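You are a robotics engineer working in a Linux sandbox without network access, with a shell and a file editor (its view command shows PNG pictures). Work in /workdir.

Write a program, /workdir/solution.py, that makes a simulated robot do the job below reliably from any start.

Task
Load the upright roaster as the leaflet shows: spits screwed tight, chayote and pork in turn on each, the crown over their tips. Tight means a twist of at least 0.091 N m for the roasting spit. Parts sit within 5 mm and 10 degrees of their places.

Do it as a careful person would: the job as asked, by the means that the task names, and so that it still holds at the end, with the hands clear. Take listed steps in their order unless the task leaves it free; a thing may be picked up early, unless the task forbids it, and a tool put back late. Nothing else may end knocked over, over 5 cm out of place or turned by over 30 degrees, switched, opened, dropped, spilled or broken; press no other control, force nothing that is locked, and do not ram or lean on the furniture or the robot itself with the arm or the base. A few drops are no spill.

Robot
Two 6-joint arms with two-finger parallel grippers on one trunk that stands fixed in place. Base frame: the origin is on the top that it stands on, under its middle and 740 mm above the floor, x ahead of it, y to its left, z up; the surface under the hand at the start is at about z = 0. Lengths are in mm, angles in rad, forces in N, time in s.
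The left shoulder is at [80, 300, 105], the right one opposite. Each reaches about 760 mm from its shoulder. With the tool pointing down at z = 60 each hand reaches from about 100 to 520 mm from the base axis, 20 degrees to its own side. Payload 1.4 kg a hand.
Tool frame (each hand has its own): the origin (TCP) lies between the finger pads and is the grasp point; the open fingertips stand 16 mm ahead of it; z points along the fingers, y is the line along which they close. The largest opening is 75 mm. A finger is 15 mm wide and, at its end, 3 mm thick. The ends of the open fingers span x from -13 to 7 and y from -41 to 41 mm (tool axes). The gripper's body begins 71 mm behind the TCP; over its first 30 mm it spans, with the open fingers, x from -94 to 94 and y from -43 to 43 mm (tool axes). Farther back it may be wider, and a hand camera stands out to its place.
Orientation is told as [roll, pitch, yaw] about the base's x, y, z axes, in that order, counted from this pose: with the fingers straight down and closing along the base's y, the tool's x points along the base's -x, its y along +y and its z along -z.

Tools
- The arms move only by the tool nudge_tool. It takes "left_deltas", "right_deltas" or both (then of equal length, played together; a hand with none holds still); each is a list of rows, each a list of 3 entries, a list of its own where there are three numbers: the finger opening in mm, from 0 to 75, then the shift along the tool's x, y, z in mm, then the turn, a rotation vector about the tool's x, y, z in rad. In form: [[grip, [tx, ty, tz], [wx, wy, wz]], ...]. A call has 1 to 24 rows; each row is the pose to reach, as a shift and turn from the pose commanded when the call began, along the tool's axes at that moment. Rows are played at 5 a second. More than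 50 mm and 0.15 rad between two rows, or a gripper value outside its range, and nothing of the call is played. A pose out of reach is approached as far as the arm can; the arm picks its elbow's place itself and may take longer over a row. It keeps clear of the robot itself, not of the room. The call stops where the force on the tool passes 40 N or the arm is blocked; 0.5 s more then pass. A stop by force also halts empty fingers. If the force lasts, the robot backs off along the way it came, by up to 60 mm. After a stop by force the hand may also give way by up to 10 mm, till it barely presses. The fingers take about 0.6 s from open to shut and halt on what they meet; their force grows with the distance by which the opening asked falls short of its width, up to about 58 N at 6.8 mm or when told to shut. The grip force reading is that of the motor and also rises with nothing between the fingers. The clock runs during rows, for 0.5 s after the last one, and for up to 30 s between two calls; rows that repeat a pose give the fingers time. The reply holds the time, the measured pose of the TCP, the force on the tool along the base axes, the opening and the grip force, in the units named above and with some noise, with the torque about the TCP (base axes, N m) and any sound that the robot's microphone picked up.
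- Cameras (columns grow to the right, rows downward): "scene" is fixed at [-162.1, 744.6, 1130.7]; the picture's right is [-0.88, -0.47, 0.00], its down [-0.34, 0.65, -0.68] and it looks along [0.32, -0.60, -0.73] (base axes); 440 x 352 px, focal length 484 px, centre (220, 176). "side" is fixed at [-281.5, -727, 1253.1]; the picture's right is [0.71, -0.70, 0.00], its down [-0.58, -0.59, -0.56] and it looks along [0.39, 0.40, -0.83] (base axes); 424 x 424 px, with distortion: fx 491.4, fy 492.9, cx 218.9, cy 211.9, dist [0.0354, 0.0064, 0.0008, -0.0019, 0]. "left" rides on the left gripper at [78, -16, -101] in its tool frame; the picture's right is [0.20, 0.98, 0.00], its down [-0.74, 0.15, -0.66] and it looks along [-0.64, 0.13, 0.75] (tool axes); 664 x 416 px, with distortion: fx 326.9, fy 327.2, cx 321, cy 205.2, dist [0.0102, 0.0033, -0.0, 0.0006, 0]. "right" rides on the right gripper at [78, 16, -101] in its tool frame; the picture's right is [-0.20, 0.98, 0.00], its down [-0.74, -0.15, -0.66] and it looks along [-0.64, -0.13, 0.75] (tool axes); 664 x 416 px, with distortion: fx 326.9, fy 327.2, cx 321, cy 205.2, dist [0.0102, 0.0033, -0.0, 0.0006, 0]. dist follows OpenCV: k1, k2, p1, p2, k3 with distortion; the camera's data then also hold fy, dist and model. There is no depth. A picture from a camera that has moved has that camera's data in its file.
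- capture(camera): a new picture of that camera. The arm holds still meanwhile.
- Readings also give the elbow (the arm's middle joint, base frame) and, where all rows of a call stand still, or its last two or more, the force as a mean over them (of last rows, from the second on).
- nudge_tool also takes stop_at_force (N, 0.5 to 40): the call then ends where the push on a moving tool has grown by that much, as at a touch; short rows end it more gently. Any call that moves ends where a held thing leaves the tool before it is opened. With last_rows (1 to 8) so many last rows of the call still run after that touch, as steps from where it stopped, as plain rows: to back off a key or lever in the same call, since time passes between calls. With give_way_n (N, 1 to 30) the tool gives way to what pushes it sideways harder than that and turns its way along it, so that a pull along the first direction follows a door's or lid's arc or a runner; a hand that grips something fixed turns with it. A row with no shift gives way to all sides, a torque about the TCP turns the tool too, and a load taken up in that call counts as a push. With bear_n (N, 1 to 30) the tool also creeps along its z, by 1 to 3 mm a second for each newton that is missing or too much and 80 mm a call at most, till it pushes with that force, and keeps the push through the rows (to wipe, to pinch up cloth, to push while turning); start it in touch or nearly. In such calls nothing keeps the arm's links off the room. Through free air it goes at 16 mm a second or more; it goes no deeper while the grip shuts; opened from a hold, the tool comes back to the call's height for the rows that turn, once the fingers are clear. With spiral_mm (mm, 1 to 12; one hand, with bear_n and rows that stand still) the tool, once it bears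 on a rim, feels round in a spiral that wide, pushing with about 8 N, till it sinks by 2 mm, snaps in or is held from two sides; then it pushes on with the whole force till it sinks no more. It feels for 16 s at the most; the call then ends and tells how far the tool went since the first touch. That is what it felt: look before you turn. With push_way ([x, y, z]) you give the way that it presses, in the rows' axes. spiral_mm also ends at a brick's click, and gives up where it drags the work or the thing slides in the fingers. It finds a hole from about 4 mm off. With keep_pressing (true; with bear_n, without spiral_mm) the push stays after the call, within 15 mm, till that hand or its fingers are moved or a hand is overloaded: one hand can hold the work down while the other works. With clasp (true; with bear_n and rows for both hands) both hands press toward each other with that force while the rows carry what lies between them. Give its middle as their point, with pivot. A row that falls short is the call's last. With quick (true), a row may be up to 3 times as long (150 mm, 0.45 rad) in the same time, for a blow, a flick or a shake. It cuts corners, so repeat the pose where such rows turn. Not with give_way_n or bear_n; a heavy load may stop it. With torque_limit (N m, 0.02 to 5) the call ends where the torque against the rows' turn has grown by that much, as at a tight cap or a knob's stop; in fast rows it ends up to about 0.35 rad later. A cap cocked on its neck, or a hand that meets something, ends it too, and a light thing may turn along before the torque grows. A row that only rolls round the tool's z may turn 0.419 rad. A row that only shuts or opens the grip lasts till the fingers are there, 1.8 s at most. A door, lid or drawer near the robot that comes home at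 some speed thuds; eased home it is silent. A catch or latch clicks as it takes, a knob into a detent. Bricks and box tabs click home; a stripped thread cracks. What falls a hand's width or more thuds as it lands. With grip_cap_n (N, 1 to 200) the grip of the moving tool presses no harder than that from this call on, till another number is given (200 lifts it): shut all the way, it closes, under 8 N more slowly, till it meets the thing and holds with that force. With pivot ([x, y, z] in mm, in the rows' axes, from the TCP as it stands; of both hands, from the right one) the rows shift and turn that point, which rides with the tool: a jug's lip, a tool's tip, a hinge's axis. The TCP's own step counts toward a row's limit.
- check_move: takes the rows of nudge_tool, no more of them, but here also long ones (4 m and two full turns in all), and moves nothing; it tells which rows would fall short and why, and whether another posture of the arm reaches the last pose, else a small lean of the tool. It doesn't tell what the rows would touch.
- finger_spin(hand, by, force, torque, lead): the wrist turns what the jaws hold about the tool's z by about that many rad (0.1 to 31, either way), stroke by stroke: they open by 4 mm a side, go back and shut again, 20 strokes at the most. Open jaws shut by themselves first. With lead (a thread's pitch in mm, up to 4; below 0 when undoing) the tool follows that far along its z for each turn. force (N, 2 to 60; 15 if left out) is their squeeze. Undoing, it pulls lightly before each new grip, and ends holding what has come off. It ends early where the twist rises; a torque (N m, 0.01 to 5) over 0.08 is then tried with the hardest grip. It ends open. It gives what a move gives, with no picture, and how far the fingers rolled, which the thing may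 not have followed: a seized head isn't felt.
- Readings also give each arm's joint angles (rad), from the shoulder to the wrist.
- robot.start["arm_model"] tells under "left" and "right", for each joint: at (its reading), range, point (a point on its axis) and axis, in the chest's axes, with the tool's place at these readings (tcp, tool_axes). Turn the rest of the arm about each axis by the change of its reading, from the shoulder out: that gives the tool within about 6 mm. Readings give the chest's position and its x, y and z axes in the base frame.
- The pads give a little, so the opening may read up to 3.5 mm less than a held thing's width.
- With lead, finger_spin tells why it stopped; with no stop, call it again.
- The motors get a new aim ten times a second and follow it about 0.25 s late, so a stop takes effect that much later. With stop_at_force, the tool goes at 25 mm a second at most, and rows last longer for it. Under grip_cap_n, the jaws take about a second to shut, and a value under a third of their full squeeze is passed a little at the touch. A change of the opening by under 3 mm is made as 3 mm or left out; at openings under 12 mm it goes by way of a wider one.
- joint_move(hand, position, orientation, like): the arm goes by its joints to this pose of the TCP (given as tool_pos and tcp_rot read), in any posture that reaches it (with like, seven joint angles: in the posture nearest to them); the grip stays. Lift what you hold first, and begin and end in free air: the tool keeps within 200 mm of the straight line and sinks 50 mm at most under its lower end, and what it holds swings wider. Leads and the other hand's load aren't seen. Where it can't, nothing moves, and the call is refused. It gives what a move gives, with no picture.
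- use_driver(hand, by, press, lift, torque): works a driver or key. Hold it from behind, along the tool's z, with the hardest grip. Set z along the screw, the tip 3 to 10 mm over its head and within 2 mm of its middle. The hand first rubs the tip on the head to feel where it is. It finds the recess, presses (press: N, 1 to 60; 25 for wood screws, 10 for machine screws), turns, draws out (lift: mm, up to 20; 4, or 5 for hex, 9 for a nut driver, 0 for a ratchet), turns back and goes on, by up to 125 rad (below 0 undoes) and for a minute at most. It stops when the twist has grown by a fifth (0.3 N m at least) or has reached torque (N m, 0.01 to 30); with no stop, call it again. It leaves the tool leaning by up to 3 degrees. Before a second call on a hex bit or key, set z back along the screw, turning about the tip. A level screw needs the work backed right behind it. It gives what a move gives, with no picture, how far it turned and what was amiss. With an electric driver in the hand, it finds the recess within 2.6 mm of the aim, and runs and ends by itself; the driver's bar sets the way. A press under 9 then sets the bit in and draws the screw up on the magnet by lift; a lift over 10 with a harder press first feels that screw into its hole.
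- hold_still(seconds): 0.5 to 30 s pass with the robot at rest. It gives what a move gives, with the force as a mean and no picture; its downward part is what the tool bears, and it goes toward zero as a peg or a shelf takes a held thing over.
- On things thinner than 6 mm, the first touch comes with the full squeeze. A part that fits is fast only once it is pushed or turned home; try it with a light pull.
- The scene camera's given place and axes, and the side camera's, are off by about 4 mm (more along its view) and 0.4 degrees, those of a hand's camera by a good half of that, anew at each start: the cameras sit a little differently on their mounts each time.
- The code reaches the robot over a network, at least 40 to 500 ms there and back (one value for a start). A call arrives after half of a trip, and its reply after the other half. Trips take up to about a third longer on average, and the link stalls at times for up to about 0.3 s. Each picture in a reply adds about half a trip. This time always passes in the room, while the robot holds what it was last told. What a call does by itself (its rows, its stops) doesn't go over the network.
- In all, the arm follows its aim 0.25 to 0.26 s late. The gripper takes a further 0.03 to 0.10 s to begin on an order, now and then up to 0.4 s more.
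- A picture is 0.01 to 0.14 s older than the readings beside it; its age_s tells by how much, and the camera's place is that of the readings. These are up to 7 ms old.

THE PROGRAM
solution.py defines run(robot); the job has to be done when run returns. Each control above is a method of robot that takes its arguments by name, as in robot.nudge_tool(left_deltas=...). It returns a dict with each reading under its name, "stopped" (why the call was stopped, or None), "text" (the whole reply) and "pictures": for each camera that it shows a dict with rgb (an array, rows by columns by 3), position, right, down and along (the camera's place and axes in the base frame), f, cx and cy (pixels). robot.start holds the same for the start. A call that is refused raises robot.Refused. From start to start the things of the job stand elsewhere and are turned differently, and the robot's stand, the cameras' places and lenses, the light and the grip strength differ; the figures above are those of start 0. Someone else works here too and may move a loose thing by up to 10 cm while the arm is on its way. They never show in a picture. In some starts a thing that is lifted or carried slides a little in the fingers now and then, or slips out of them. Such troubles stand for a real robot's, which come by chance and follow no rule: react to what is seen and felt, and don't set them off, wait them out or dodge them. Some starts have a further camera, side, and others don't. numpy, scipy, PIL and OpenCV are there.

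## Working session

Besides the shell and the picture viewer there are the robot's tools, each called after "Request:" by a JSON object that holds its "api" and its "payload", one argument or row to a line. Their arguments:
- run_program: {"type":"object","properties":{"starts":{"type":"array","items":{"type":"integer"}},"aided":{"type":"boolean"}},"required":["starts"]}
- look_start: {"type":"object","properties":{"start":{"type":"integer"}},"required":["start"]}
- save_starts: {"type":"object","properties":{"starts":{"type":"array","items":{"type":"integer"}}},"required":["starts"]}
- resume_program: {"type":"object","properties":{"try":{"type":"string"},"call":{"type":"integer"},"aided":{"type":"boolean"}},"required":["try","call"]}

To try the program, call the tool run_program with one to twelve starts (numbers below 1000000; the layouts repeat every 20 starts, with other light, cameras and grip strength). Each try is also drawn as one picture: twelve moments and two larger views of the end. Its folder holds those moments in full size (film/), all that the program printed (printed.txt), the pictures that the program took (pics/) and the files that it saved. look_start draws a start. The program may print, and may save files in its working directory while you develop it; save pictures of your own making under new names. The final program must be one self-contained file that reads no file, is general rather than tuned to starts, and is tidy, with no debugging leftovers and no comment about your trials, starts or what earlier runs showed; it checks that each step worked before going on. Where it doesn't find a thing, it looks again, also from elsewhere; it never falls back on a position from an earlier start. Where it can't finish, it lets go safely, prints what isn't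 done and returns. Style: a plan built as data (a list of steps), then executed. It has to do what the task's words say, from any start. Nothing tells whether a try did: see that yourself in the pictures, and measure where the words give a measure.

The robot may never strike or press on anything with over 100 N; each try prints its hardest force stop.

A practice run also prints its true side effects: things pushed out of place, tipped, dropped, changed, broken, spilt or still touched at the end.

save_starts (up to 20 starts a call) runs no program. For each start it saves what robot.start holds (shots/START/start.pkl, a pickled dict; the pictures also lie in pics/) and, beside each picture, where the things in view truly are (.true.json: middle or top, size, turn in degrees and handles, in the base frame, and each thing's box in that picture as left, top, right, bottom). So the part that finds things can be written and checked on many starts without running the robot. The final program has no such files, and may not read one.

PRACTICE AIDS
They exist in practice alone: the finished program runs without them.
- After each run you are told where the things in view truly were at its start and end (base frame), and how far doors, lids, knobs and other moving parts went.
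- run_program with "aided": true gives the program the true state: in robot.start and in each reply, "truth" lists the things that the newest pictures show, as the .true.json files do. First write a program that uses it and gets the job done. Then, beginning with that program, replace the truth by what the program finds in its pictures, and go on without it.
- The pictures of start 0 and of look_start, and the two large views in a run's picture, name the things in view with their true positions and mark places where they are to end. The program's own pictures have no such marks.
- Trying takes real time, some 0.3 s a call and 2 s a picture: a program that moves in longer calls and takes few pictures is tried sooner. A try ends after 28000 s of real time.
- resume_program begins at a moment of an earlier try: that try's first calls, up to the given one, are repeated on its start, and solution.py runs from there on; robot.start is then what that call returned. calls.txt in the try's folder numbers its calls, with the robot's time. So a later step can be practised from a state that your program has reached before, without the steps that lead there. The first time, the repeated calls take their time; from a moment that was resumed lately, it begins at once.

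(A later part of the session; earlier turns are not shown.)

```bash
cd /workdir && ls && wc -l src/*.py && cat cfg.json
```

```text
__pycache__
build.py
cal.py
cal2.py
cal3.py
cfg.json
collect.py
dev.py
ds.py
e1.py
e2.py
e3.py
e4.py
e5.py
e6.py
e7.py
e8.py
ed.py
exp.py
fing.py
fits.py
harness.py
last.sh
lg.sh
lib.py
mont.py
pics
pinches.py
runs
shots
solution.py
src
src_ctx7
start0
stub.py
sumr.sh
t1.py
t10.py
t11.py
t12.py
t13.py
t14.py
t15.py
t16.py
t17.py
t18.py
t19.py
t2.py
t20.py
t21.py
t22.py
t23.py
t24.py
t25.py
t26.py
t27.py
t3.py
t30.py
t31.py
t32.py
t4.py
t40.py
t41.py
t42.py
t43.py
t5.py
t50.py
t51.py
t52.py
t53.py
t54.py
t55.py
t56.py
t57.py
t58.py
t59.py
t6.py
t60.py
t61.py
t7.py
t8.py
t9.py
tr.sh
up.py
up8.py
v
x_fric.py
x_pinch.py
x_route.py
x_self.py
x_tq.py
   122 src/a_base.py
   170 src/b_view.py
   347 src/c_arm.py
   155 src/d_foot.py
   361 src/d_parts.py
   151 src/d_stock.py
   138 src/e_room.py
    70 src/f_cal.py
   640 src/g_job.py
  2154 total
{"resume":["048_start68",254],"script":"x_route"}
```

```bash
cd /workdir && cat src/g_job.py | sed -n 1,520p
```

```text
# ---------------------------------------------------------------- taking bearings
COUNTS = {Spit: 3, Chayote: 6, Pork: 6, Crown: 1}


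class Scout:
    """Finds the roaster, calibrates the arms on it and keeps track of what lies where."""

    def __init__(self, robot):
        self.link = Link(robot)
        self.arms = [Arm(self.link, name) for name in HANDS]
        self.room = Room(self.arms)
        self.worker, self.counts, self.seed = None, dict(COUNTS), itertools.count()

    def park(self, arm):
        if np.abs(arm.q - arm.parked).max() > 0.1:
            self.room.travel(arm, arm.parked)

    def use(self, arm):
        """Give one arm the table to itself."""
        self.park(self.room.other(arm))
        self.worker = arm
        return arm

    def by_distance(self, place):
        return sorted(self.arms, key=lambda arm: abs(apart(place, arm.chain.base) - 250))

    def look(self, arm):
        return arm.look().without(np.concatenate([self.room.posts, arm.body(hand=False), self.room.other(arm).body()]))

    def look_from(self, arm, postures):
        """A picture from each of the postures that there is a clear way to."""
        views = []
        for q in tour(postures, arm.q):
            with contextlib.suppress(NoWay):
                self.room.travel(arm, q)
                views.append(self.look(arm))
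        return views

    def peek(self, arm, p, axes, points):
        """A picture of some points from a pose, or from as near to it as shows them all from above."""
        steps = [0, 15, 35, 60], [0, -20, 20, -45], [0, -22, 22], [0, -8, 8, -16, 16, -28, 28], [0, -30, 30, -60, 60]
        rise, back, aside, swing, turn = (a.reshape(-1, 1) for a in np.meshgrid(*steps))
        level = np.array([np.cross(Z, axes[:, 1]), axes[:, 1] * [1, 1, 0]])
        q, slack = arm.chain.solve(p + rise * Z + np.hstack([back, aside]) @ level, rot(turn * DEG * Z) @ axes @ rot(swing * DEG * Y))
        effort = norm(np.hstack([rise / 2, back, aside, 2 * swing, turn]))[slack > 0.01]
        q = q[slack > 0.01]
        if not len(q):
            raise NoWay(f"the {arm.name} hand doesn't reach there")
        shown = np.minimum(in_sight(self.room, arm, q, points, 11), 1).mean(1) ** 3
        for i in np.argsort(effort / 250 + np.maximum(9 - self.room.clearance(arm, q), 0) / 3 - shown)[:4]:
            with contextlib.suppress(NoWay):
                self.room.travel(arm, q[i])
                return self.look(arm)
        raise NoWay(f"the {arm.name} hand gets no view")

    def spot_foot(self):
        """The foot's middle, from the fixed camera or, where that doesn't show it, from a hand's."""
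        for arm in self.arms:
            self.park(arm)
        centre = find_foot(View(self.link.picture("scene")))
        for swing, arm in itertools.product((-40, -15, -60), self.arms):
            if centre is None:
                axes = tool_axes(arm.side * swing * DEG, 12 * DEG)
                place = at_height(arm.chain.base + 230 * heading(arm.side * swing * DEG), 170)
                self.room.travel(self.use(arm), arm.chain.solve(place, axes)[0])
                centre = find_foot(self.look(arm))
        if centre is None:
            raise Trouble("the roaster's foot is nowhere to be seen")
        return at_height(centre, 0)

    def follow_roaster(self):
        """Measure the roaster afresh, wherever it now stands."""
        roaster, fits = self.room.roaster, []
        views = self.look_over(roaster.pos, FOOT_R + 50)
        for centre in [roaster.pos] + [centre for view in views if (centre := find_foot(view)) is not None]:
            rough = refit(roaster.moved(at_height(centre, 0), roaster.axes), views, freedoms((6, 6, 0)))
            turns = rot(np.outer(np.arange(-60, 60, 3) * DEG, Z)) @ roaster.axes
            best = np.argmax(scan(rough, np.tile(rough.pos, (len(turns), 1)), turns, views))
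            fits += [refit(rough.moved(rough.pos, axes), views, freedoms((3, 3, 0), (0, 0, 3))) for axes in (turns[best], roaster.axes)]
        found = max(fits, key=lambda thing: thing.share)
        if found.share > roaster.LEAST + 0.1:
            roaster.adopt(found)

    def calibrate(self, arm, first):
        """Look at the foot from unlike postures, and fit the arm's errors to the pictures."""
        foot = self.room.roaster
        pool = viewpoints(self.room, self.use(arm), foot.pos + 15 * Z, (230, 440), lowest=100, seed=next(self.seed))
        pool = pool[(in_sight(self.room, arm, pool, foot.pos + circle(RIM_Z * Z, 70, n=8)) > 0).all(1)]
        if len(pool) < 10:
            raise Trouble(f"the {arm.name} hand can't get a view of the foot")
        views = self.look_from(arm, spread_out(pool, 10))
        seen = [(view, centre) for view in views if (centre := find_foot(view)) is not None]
        if len(seen) < 4:
            raise Trouble("the foot is not where it was")
        arm.gain = np.median([table_gain(view, centre) for view, centre in seen], 0)
        for view in views:
            view.gain = arm.gain
            view.shed()
        sightings, yaw = [], None
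        for view, centre in seen:
            sighting = sight_foot(view, centre, yaw)
            if sighting and sighting["studs"] >= 2:
                sightings.append((view, sighting))
                yaw = bearing(sighting["axes"][:, 0])
        if len(sightings) < 4:
            raise Trouble("the foot's studs don't show")
        self.room.roaster, misfit = calibrate(arm, sightings, foot, first)
        if misfit > 1.5:
            raise Trouble(f"the {arm.name} hand's pictures of the foot don't agree")
        for view in views:
            arm.place(view)
            view.shed()
        return views

    def survey(self, arm):
        """Photograph this arm's half of the table."""
        foot = self.room.roaster.pos
        cells = grid([90, foot[1] - 525], [580, foot[1] + 526], BOARD_Z, 25).reshape(-1, 3)
        behind = (cells[:, 0] > foot[0] + 150) & (np.abs(cells[:, 1] - foot[1]) < 170)
        cells = cells[(cells[:, 1] * arm.side > -30) & (apart(cells, foot) > 90) & (apart(cells, arm.chain.base) > 75) & ~behind]
        return self.look_from(arm, covering(self.room, self.use(arm), cells, 13, next(self.seed)))

    def take_bearings(self):
        """Find the roaster, calibrate both arms on it, and map the table."""
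        self.room.ground, self.room.things, views = None, [], []
        for arm in self.arms:
            arm.rest()
        self.room.roaster = Roaster(self.spot_foot())
        for i, arm in enumerate(self.by_distance(self.room.roaster.pos)):
            views += self.calibrate(arm, i == 0)
            views += self.survey(arm)
        roaster = self.room.roaster
        reaches = np.min([apart(roaster.at(roaster.STUDS), arm.chain.base) for arm in self.arms], 0)
        roaster.axes = roaster.axes @ rot(np.argmax(reaches) * 120 * DEG * Z)
        self.room.ground = Ground(roaster, views)
        self.restock(views, roaster.pos, 620)

    def restock(self, views, place, radius):
        """Replace what is known of the things round a place by what new pictures show."""
        room = self.room
        stacks = room.roaster.balls()[len(Roaster.BALLS):]
        cells = grid(np.maximum(place - radius - 60, [40, -900, 0]), np.minimum(place + radius + 60, [640, 900, 0]), 20)
        room.things = [thing for thing in room.things if apart(thing.middle, place) > radius]
        found = take_stock([view.without(stacks) for view in views], cells, room.ground, self.counts, room.things + [room.roaster])
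        room.things += [thing for thing in found if apart(thing.middle, place) < radius + 15]

    def look_over(self, place, radius):
        """Pictures of the surroundings of a place."""
        cells = grid(place - radius, place + radius, BOARD_Z, 20).reshape(-1, 3)
        cells = cells[(apart(cells, place) < radius) & ~self.room.ground.barred(cells)]
        views = []
        for arm in self.by_distance(place):
            if len(views) < 3 and len(cells):
                views += self.look_from(self.use(arm), covering(self.room, arm, cells, 5, next(self.seed), 3))
        return views

    def look_round(self, place, radius=130.0):
        """Look afresh at the things round a place."""
        if views := self.look_over(place, radius):
            self.restock(views, place, radius)

    def loose(self, kind):
        """The things of a kind that are still to be put on; looks over the whole table when none is known."""
        if not any(type(thing) is kind for thing in self.room.things):
            self.restock([view for arm in self.arms for view in self.survey(arm)], self.room.roaster.pos, 620)
        things = [thing for thing in self.room.things if type(thing) is kind]
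        if not things:
            raise Trouble(f"no {kind.name} is to be seen")
        return things

    def sight(self, thing, view, play):
        """Correct a thing's pose by a picture."""
        found = fit(thing, [view], freedoms(*play))
        if found.share < thing.LEAST:
            raise Missing(f"the {thing.name} is not where it was")
        thing.adopt(found)

    def examine(self, arm, thing, p, axes):
        """Correct a thing's pose by a picture from near a tool pose or, failing that, from higher up."""
        arm.opening = OPEN
        with contextlib.suppress(Missing):
            return self.sight(thing, self.peek(self.use(arm), p, axes, thing.bounds()), thing.play)
        return self.sight(thing, self.peek(arm, p + 45 * Z, axes, thing.bounds()), thing.play)

    def sight_held(self, arm, view, play=None):
        """Correct how a thing sits in the hand by a picture."""
        p, axes = view.tool
        thing = arm.held.carried_by(p, axes)
        frame = orthonormal(np.column_stack([np.cross(axes[:, 1], thing.axes[:, 2]), axes[:, 1], thing.axes[:, 2]]))
        found = fit(thing, [view], freedoms(*(play or thing.PLAY_IN_HAND), frame), about=p + axes @ PAD)
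        if found.share < thing.LEAST:
            raise Trouble(f"the {thing.name} doesn't sit in the hand as it should")
        arm.held = found.seen_from(p, axes)
        return found


# ---------------------------------------------------------------- moving things
DEAR = 100.0
cost_of = operator.itemgetter(0)


def cheapest(costs):
    if not np.isfinite(costs.min()):
        raise NoWay("no grip is within reach")
    return np.unravel_index(np.argmin(costs), costs.shape)


class Handler(Scout):
    """Picks things up, stands spits on their nuts and lays things down."""

    def __init__(self, robot):
        super().__init__(robot)
        self.site = None

    def pick_costs(self, arm, thing, held=None):
        """For each grip and turn, how awkward it is to take a thing from where it rests, or to leave it there."""
        return self.room.costs(arm, *thing.holds(held), (0, thing.LIFT if held is None else 25), thing.OPENING, [thing])

    def hold_costs(self, arm, thing, later):
        """For each grip and turn, the whole cost of taking a thing, given what it costs later on."""
        return self.pick_costs(arm, thing) + later + thing.GRIPS[2][:, None] + thing.doubt

    def admitted(self, arm, costs, p, axes):
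        """The cheapest of some tool poses that the robot's guard admits, with a little to spare."""
        for _ in range(20):
            choice = cheapest(costs)
            q = arm.chain.solve(p[choice] + 4 * unit(arm.chain.base - p[choice]) - 4 * Z, axes[choice])[0]
            if arm.admits(q):
                return choice
            costs[choice] = np.inf
        raise NoWay("every grip is too close to the robot")

    def take_hold(self, arm, thing, later):
        """Look at a thing, and shut the fingers on it. Gives the grip and turn."""
        self.site = thing.middle
        p, axes = (a[cheapest(self.hold_costs(arm, thing, later))] for a in thing.holds())
        self.examine(arm, thing, p + thing.LIFT * Z, axes)
        choice = self.admitted(arm, self.hold_costs(arm, thing, later) + 4 * norm(rotvec(axes.T @ thing.holds()[1])), *thing.holds())
        p, axes = (a[choice] for a in thing.holds())
        arm.opening = thing.OPENING
        self.room.go(arm, p + thing.LIFT * Z, axes)
        arm.settle(p + thing.LIFT * Z, axes, PAD, 1.5)
        feel = isinstance(thing, Round) and thing.tilt == 0
        high = arm.lower(p, axes, 5.0, 8.0 if feel else 0.0, 6.0)
        if high is not None:
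            if high > 9:
                raise Trouble(f"the fingers met something above the {thing.name}")
            if feel:
                thing.pos[2] = (arm.pose()[0] + np.concatenate(fingers(arm.gap)) @ axes.T)[:, 2].min() - thing.BOTTOM
            arm.line(arm.pose()[0] + 1.5 * Z)
        self.grasp(arm, thing)
        return choice

    def grasp(self, arm, thing):
        """Shut the fingers on a thing; that brings its axis midway between the pads."""
        if abs(arm.grip(0, thing.SQUEEZE) - thing.WIDTH) > 3.5:
            raise Trouble(f"the fingers didn't shut on the {thing.name}")
        held = arm.held = thing.seen_from(*arm.pose())
        held.pos[1] -= held.at((PAD - held.pos) @ held.axes[:, 2] * Z)[1]
        self.room.things = [other for other in self.room.things if other is not thing]

    def let_go(self, arm):
        """Open the fingers and draw them up; gives the thing where it was left."""
        thing = arm.held.righted().carried_by(*arm.pose())
        arm.held = None
        arm.grip(thing.OPENING)
        arm.lift(thing.LIFT)
        return thing

    def spots(self, thing, arms):
        """The thing at rest on free level places, those first that suit some arms best."""
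        ground, reach = self.room.ground, apart(thing.BALLS, 0 * Z).max() + 9
        places = grid([150, ground.middle - 450], [480, ground.middle + 450], 0, 20).reshape(-1, 3)
        places[:, 2] = ground.height(places)
        level = (np.abs(ground.off_boards(places)) > reach + 3) & (apart(places, ground.foot.pos) > FOOT_R + reach + 10)
        places = places[level & (between(balls(places + 10 * Z, reach)[:, None], self.room.clutter([thing])) > 18)]
        effort = sum(((apart(places, arm.chain.base) - 320) / 80) ** 2 for arm in arms) + apart(places, thing.pos) / 60 / len(arms) ** 2
        for i in peaks(places, np.exp(-effort / 10), 30, 30):
            for yaw in (0, 40, 80)[:3 if thing.TURNS == 3 else 1]:
                yield thing.moved(places[i] - thing.BOTTOM * Z, rot(yaw * DEG * Z))

    def lay_down(self, arm, spot):
        """Leave the held thing at a spot."""
        choice = cheapest(self.pick_costs(arm, spot, arm.held.righted()))
        p, axes = (a[choice] for a in spot.holds(arm.held.righted()))
        self.room.go(arm, p + 25 * Z, axes)
        self.site = spot.pos
        with contextlib.suppress(Trouble):
            self.sight_held(arm, self.look(arm))
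        p, axes = (a[choice] for a in spot.holds(arm.held.righted()))
        arm.settle(p + 25 * Z, axes, arm.held.pos, 2.0)
        if (arm.lower(p, axes, 8.0, 2.0 if isinstance(spot, Round) else 12.0, 6.0) or 0) > 15:
            raise Trouble(f"something is in the {spot.name}'s way")
        spot.pos[:2] = self.let_go(arm).pos[:2]
        self.room.things.append(spot)

    def best_spot(self, arm, thing, held, onward):
        """Where an arm best leaves a thing that it holds so, and what that costs; dear if no arm can take it on from there."""
        lying, offers = isinstance(held, Spit) and held.lean > Spit.ROCK, [(np.inf, None)]
        for rank, spot in enumerate(self.beds(thing, arm) if lying else self.spots(thing, [arm, *onward][:2])):
            cost = self.pick_costs(arm, spot, held.righted()).min() + rank / 4
            if cost < min(offers, key=cost_of)[0]:
                sequels = self.pinch_offers([spot], True) if lying else self.hold_offers([spot], onward)
                offers.append((cost + min([DEAR] + [offer[0] for offer in sequels]) * bool(onward), spot))
            if len(offers) > 4 and min(offers, key=cost_of)[0] < DEAR:
                break
        return min(offers, key=cost_of)

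    def put_aside(self, arm, onward):
        """Lay the held thing down; where it can be, at a spot from which some arm can take it on."""
        _, spot = self.best_spot(arm, arm.held.carried_by(*arm.pose()), arm.held, onward)
        if spot is None:
            raise Trouble(f"there is no free place for the {arm.held.name}")
        self.lay_down(arm, spot)

    def unload(self, arm):
        """Free a hand: lay its load aside or, failing that, set it down where it is."""
        try:
            arm.lift(20)
            self.put_aside(arm, {})
        except Trouble:
            if arm.held is not None:
                arm.line(at_height(arm.pose()[0], TIP_Z), step=4.0, stop_at_force=4)
                self.room.things.append(self.let_go(arm))

    def hold_offers(self, things, onward):
        """Costs with the arm and thing that can be had for them, given what each grip costs each arm later on; cheapest first."""
        offers = [(self.hold_costs(arm, thing, later).min(), arm, thing, later) for arm, later in onward.items() for thing in things]
        return sorted((offer for offer in offers if np.isfinite(offer[0])), key=cost_of)

    def bring_closer(self, things, onward):
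        """Move one of some things to where an arm can take it on. Tells whether there was a way."""
        for _, arm, thing, _ in self.hold_offers(things, dict.fromkeys(self.arms, 0.0)):
            for spot in self.spots(thing, [arm, next(iter(onward))]):
                later = self.pick_costs(arm, spot).min(1, keepdims=True)
                if self.hold_offers([thing], {arm: later}) and self.hold_offers([spot], onward):
                    self.take_hold(arm, thing, later)
                    arm.lift(thing.LIFT)
                    self.put_aside(arm, onward)
                    return True
        return False

    def pinch_offers(self, spits, to_stand):
        """Costs with the arm, lying spit and pinch that can be had for them, cheapest first; to stand it up, or only to move it."""
        offers, (along, _, pitch, roll) = [], Spit.PINCHES
        for spit, arm in itertools.product(spits, self.arms):
            lean = np.arccos(-spit.pinches()[1][..., 2] @ spit.axes[:, 2]) - Spit.STEEPEST
            chosen = np.nonzero((lean < Spit.ROCK) == to_stand)[0]
            ease = np.maximum(lean / (7 * DEG), 0) ** 2 + ((along - 82) / 10) ** 2 if to_stand else 7 + (pitch / 18) ** 2 + np.abs(along - 60) / 20
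            costs = (ease + (roll / 7) ** 2)[chosen] + spit.doubt + self.room.costs(arm, *spit.pinches(chosen), (0, 30), PINCH_OPENING, [spit])
            offers += [(costs[i], arm, spit, chosen[i]) for i in np.argsort(costs)[:12] if np.isfinite(costs[i])]
        return sorted(offers, key=cost_of)

    def reach_rod(self, arm, spit, pinch):
        """Look at a lying spit, and bring the fingertips down beside its rod; to the ground, where that is near."""
        self.site = spit.middle
        p, axes = spit.pinches(pinch)
        self.examine(arm, spit, p + 40 * Z, axes)
        p, axes = spit.pinches(pinch)
        arm.opening = PINCH_OPENING
        self.room.go(arm, p + 30 * Z, axes)
        arm.settle(p + 30 * Z, axes, PINCH)
        high = arm.lower(p, axes, 8.0, 5.0)
        if high is not None:
            if high > 12:
                raise Trouble("the fingers met something above the spit")
            arm.line(arm.pose()[0] + 0.5 * Z)

    def beds(self, spit, arm):
        """A spit lying at free level places, those first that suit an arm best."""
        ground = self.room.ground
        nuts = grid([190, ground.middle - 450], [420, ground.middle + 450], 0, 25).reshape(-1, 3)
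        pos, axes = ground.laid_spits(np.repeat(nuts, 12, 0), np.tile(np.arange(12) * 30 * DEG, len(nuts)))
        points = pos[:, None] + np.arange(-10, 131, 20)[:, None] * axes[:, None, :, 2]
        effort = ((apart(points[:, [1, 5]], arm.chain.base) - 300) ** 2).sum(1)
        effort[(np.abs(np.sign(ground.off_boards(points)).sum(1)) < 8) | (apart(points, ground.foot.pos).min(1) < FOOT_R + 30)] = np.inf
        clutter = self.room.clutter([spit])
        beds = (spit.moved(pos[i], axes[i]) for i in np.argsort(effort) if np.isfinite(effort[i]) and between(balls(points[i], 26), clutter) > 0)
        return itertools.islice(beds, 60)

    def stand_up(self, spits, onward):
        """Stand one of some lying spits on its nut or, failing that, lay it where this can be done. Tells whether there was a way."""
        for _, arm, spit, pinch in sorted(self.pinch_offers(spits, True) + self.pinch_offers(spits, False), key=cost_of)[::2]:
            if self.best_spot(arm, spit, spit.seen_from(*spit.pinches(pinch)), onward)[0] < DEAR:
                self.reach_rod(arm, spit, pinch)
                self.grasp(arm, spit)
                arm.lift(40)
                self.put_aside(arm, onward)
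                return True
        return False


# ---------------------------------------------------------------- loading the roaster
class Job(Handler):
    """The steps of the job."""

    def heights(self, goal):
        """How far above its place a part hovers, and from how far above it may be let go."""
        if isinstance(goal, Spit):
            return STUD_H + 8, 0.0
        return FLOOR_Z + SPIT_L + 10 - goal.pos[2] - goal.BOTTOM, max(85 - goal.pos[2], 4)

    def fit_costs(self, arm, goal, held=None):
        """For each grip and turn, how awkward it is to put a part in its place."""
        return self.room.costs(arm, *goal.holds(held), self.heights(goal), goal.WIDTH + 12)

    def fetch(self, kind, k):
        """Get a part into a hand that can put it in its place; first of all one that has strayed into the dish."""
        roaster = self.room.roaster
        onward = {arm: self.fit_costs(arm, roaster.place(kind, k)).min(1, keepdims=True) for arm in self.arms}
        onward = dict(sorted([item for item in onward.items() if np.isfinite(item[1].min())], key=lambda item: item[1].min()))
        if not onward:
            raise Trouble(f"no hand reaches the {kind.name}'s place")
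        for _ in range(8):
            for arm in self.arms:
                if arm.held is not None:
                    self.unload(arm)
            things = self.loose(kind)
            things = [thing for thing in things if apart(thing.middle, roaster.pos) < FOOT_R] or things
            upright = [thing for thing in things if thing.upright]
            try:
                for _, arm, thing, later in self.hold_offers(upright, onward):
                    self.take_hold(arm, thing, later)
                    arm.lift(25)
                    return arm
                if not (self.bring_closer(upright, onward) or self.stand_up([thing for thing in things if thing not in upright], onward)):
                    raise Trouble(f"no hand can fetch a {kind.name}")
            except NoWay:
                self.worker.shunned.append(self.worker.q)
        raise Trouble(f"no {kind.name} could be brought within reach")

    def over_place(self, arm, k, turn, rise=0.0):
        """The tool pose that has the held part at a height above its place."""
        p, axes = (a[0, turn] for a in self.room.roaster.place(type(arm.held), k).holds(arm.held))
        return p + rise * Z, axes

    def line_up(self, arm, k, turn, hover, play=None):
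        """Measure the held part and the roaster in one picture."""
        roaster = self.room.roaster
        tops = roaster.at(roaster.STUDS) + (STUD_H if isinstance(arm.held, Spit) else SPIT_L) * Z
        points = np.concatenate([circle(top - drop * Z, 4, n=4) for top in (tops if k == MIDDLE else [tops[k]]) for drop in (0, 10)])
        view = self.peek(arm, *self.over_place(arm, k, turn, hover), points)
        self.site = roaster.pos
        held = self.sight_held(arm, view, play)
        self.sight(roaster, view.without(held.balls() + [0, 0, 0, 2]), ((3, 3, 0), (0, 0, 1.5)))

    def best_turn(self, arm, k):
        return cheapest(self.fit_costs(arm, self.room.roaster.place(type(arm.held), k), arm.held))[1]

    def set_spit(self, k):
        """Set a spit's nut on its stud. A touch on the stud's top first tells how far down the nut is held."""
        arm = self.fetch(Spit, k)
        turn, hover = self.best_turn(arm, k), STUD_H + 8
        for _ in range(4):
            self.line_up(arm, k, turn, hover, ((1.5, 0.5, 3), (1, 2, 0)))
            p, axes = self.over_place(arm, k, turn, STUD_H)
            aside = 8.5 * axes[:, 1] * np.sign((arm.pose()[0] - p) @ axes[:, 1])
            arm.settle(p + aside + 8 * Z, axes, arm.held.pos, 1.5)
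            high = arm.lower(p + aside, axes, 8.0, 8.0)
            if high is not None:
                arm.held.pos = arm.held.at(-high * Z)
            arm.lift(8)
            self.line_up(arm, k, turn, hover - 2, ((1.5, 0.5, 0), (1, 2, 0)))
            arm.settle(*self.over_place(arm, k, turn, STUD_H + 4), arm.held.pos, 0.6)
            p, axes = self.over_place(arm, k, turn)
            if (arm.lower(p, axes, 20.0, 1.0) or 0) > 6:
                arm.feel_in(5)
            if arm.pose()[0][2] - p[2] < 6:
                self.mount(arm, k)
                return
            arm.lift(10)
        raise Trouble("the nut doesn't go on its stud")

    def mount(self, arm, k):
        """Leave the held part on the roaster."""
        kind, arm.held = type(arm.held), None
        arm.grip(kind.WIDTH + 14)
        self.room.roaster.stacks[k].append(kind)
        self.counts[kind] -= 1
        self.withdraw(arm)

    def write_off(self, k):
        """Take the last part on a stud for not being there."""
        self.counts[self.room.roaster.stacks[k].pop()] += 1

    def rests_in_place(self, arm, goal):
        """Whether some picture shows a part in its place."""
        p, axes = arm.pose()
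        for back, rise in ((0, 0), (25, 15), (-15, 35)):
            view = self.peek(arm, p + back * axes[:, 0] * [1, 1, 0] + rise * Z, axes, circle(goal.at(goal.TOP * Z), 15, n=8))
            found = fit(goal, [view], freedoms(*goal.PLAY_IN_PLACE))
            if found.share > goal.LEAST and norm(found.pos - goal.pos) < 9 and found.has_its_colour(view):
                return True
        return False

    def withdraw(self, arm):
        """Draw the open fingers up over the tips."""
        arm.lift(FLOOR_Z + SPIT_L + TIP_Z + 10 - arm.pose()[0][2])

    def stroke_room(self, arm, part):
        """For each grip and turn, how many more turns the hand can pass through clockwise, and counter-clockwise."""
        free = np.isfinite(self.room.costs(arm, *part.holds(), (0,), part.OPENING))
        return [np.cumprod([np.roll(free, way * i, 1) for i in range(1, 19)], 0).sum(0) for way in (1, -1)]

    def wind(self, part, degrees, pace, **options):
        """Turn a spit on its stud clockwise by one of its parts, stroke by stroke. Tells whether a stop on torque ended it."""
        rooms = {arm: self.stroke_room(arm, part) for arm in self.arms}
        offers = self.hold_offers([part], {arm: np.where(ahead >= 2, degrees / 20 / np.clip(ahead + behind, 1, 18), np.inf)
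                                           for arm, (ahead, behind) in rooms.items()})
        if not offers:
            raise Trouble(f"no hand has room to turn the {part.name}")
        _, arm, _, later = offers[0]
        choice = self.take_hold(arm, part, later)
        held, arm.held = part.seen_from(*(a[choice] for a in part.holds())), None
        now, low, high = 0, -10 * rooms[arm][0][choice], 10 * rooms[arm][1][choice]

        def sweep(first, last, step, **options):
            angles = np.linspace(first, last, 2 + int(abs(last - first) / step))[1:]
            turns = part.axes @ rot(np.outer(angles * DEG, Z)) @ held.axes.T
            return arm.trace(part.pos - turns @ held.pos, turns, **options)
```

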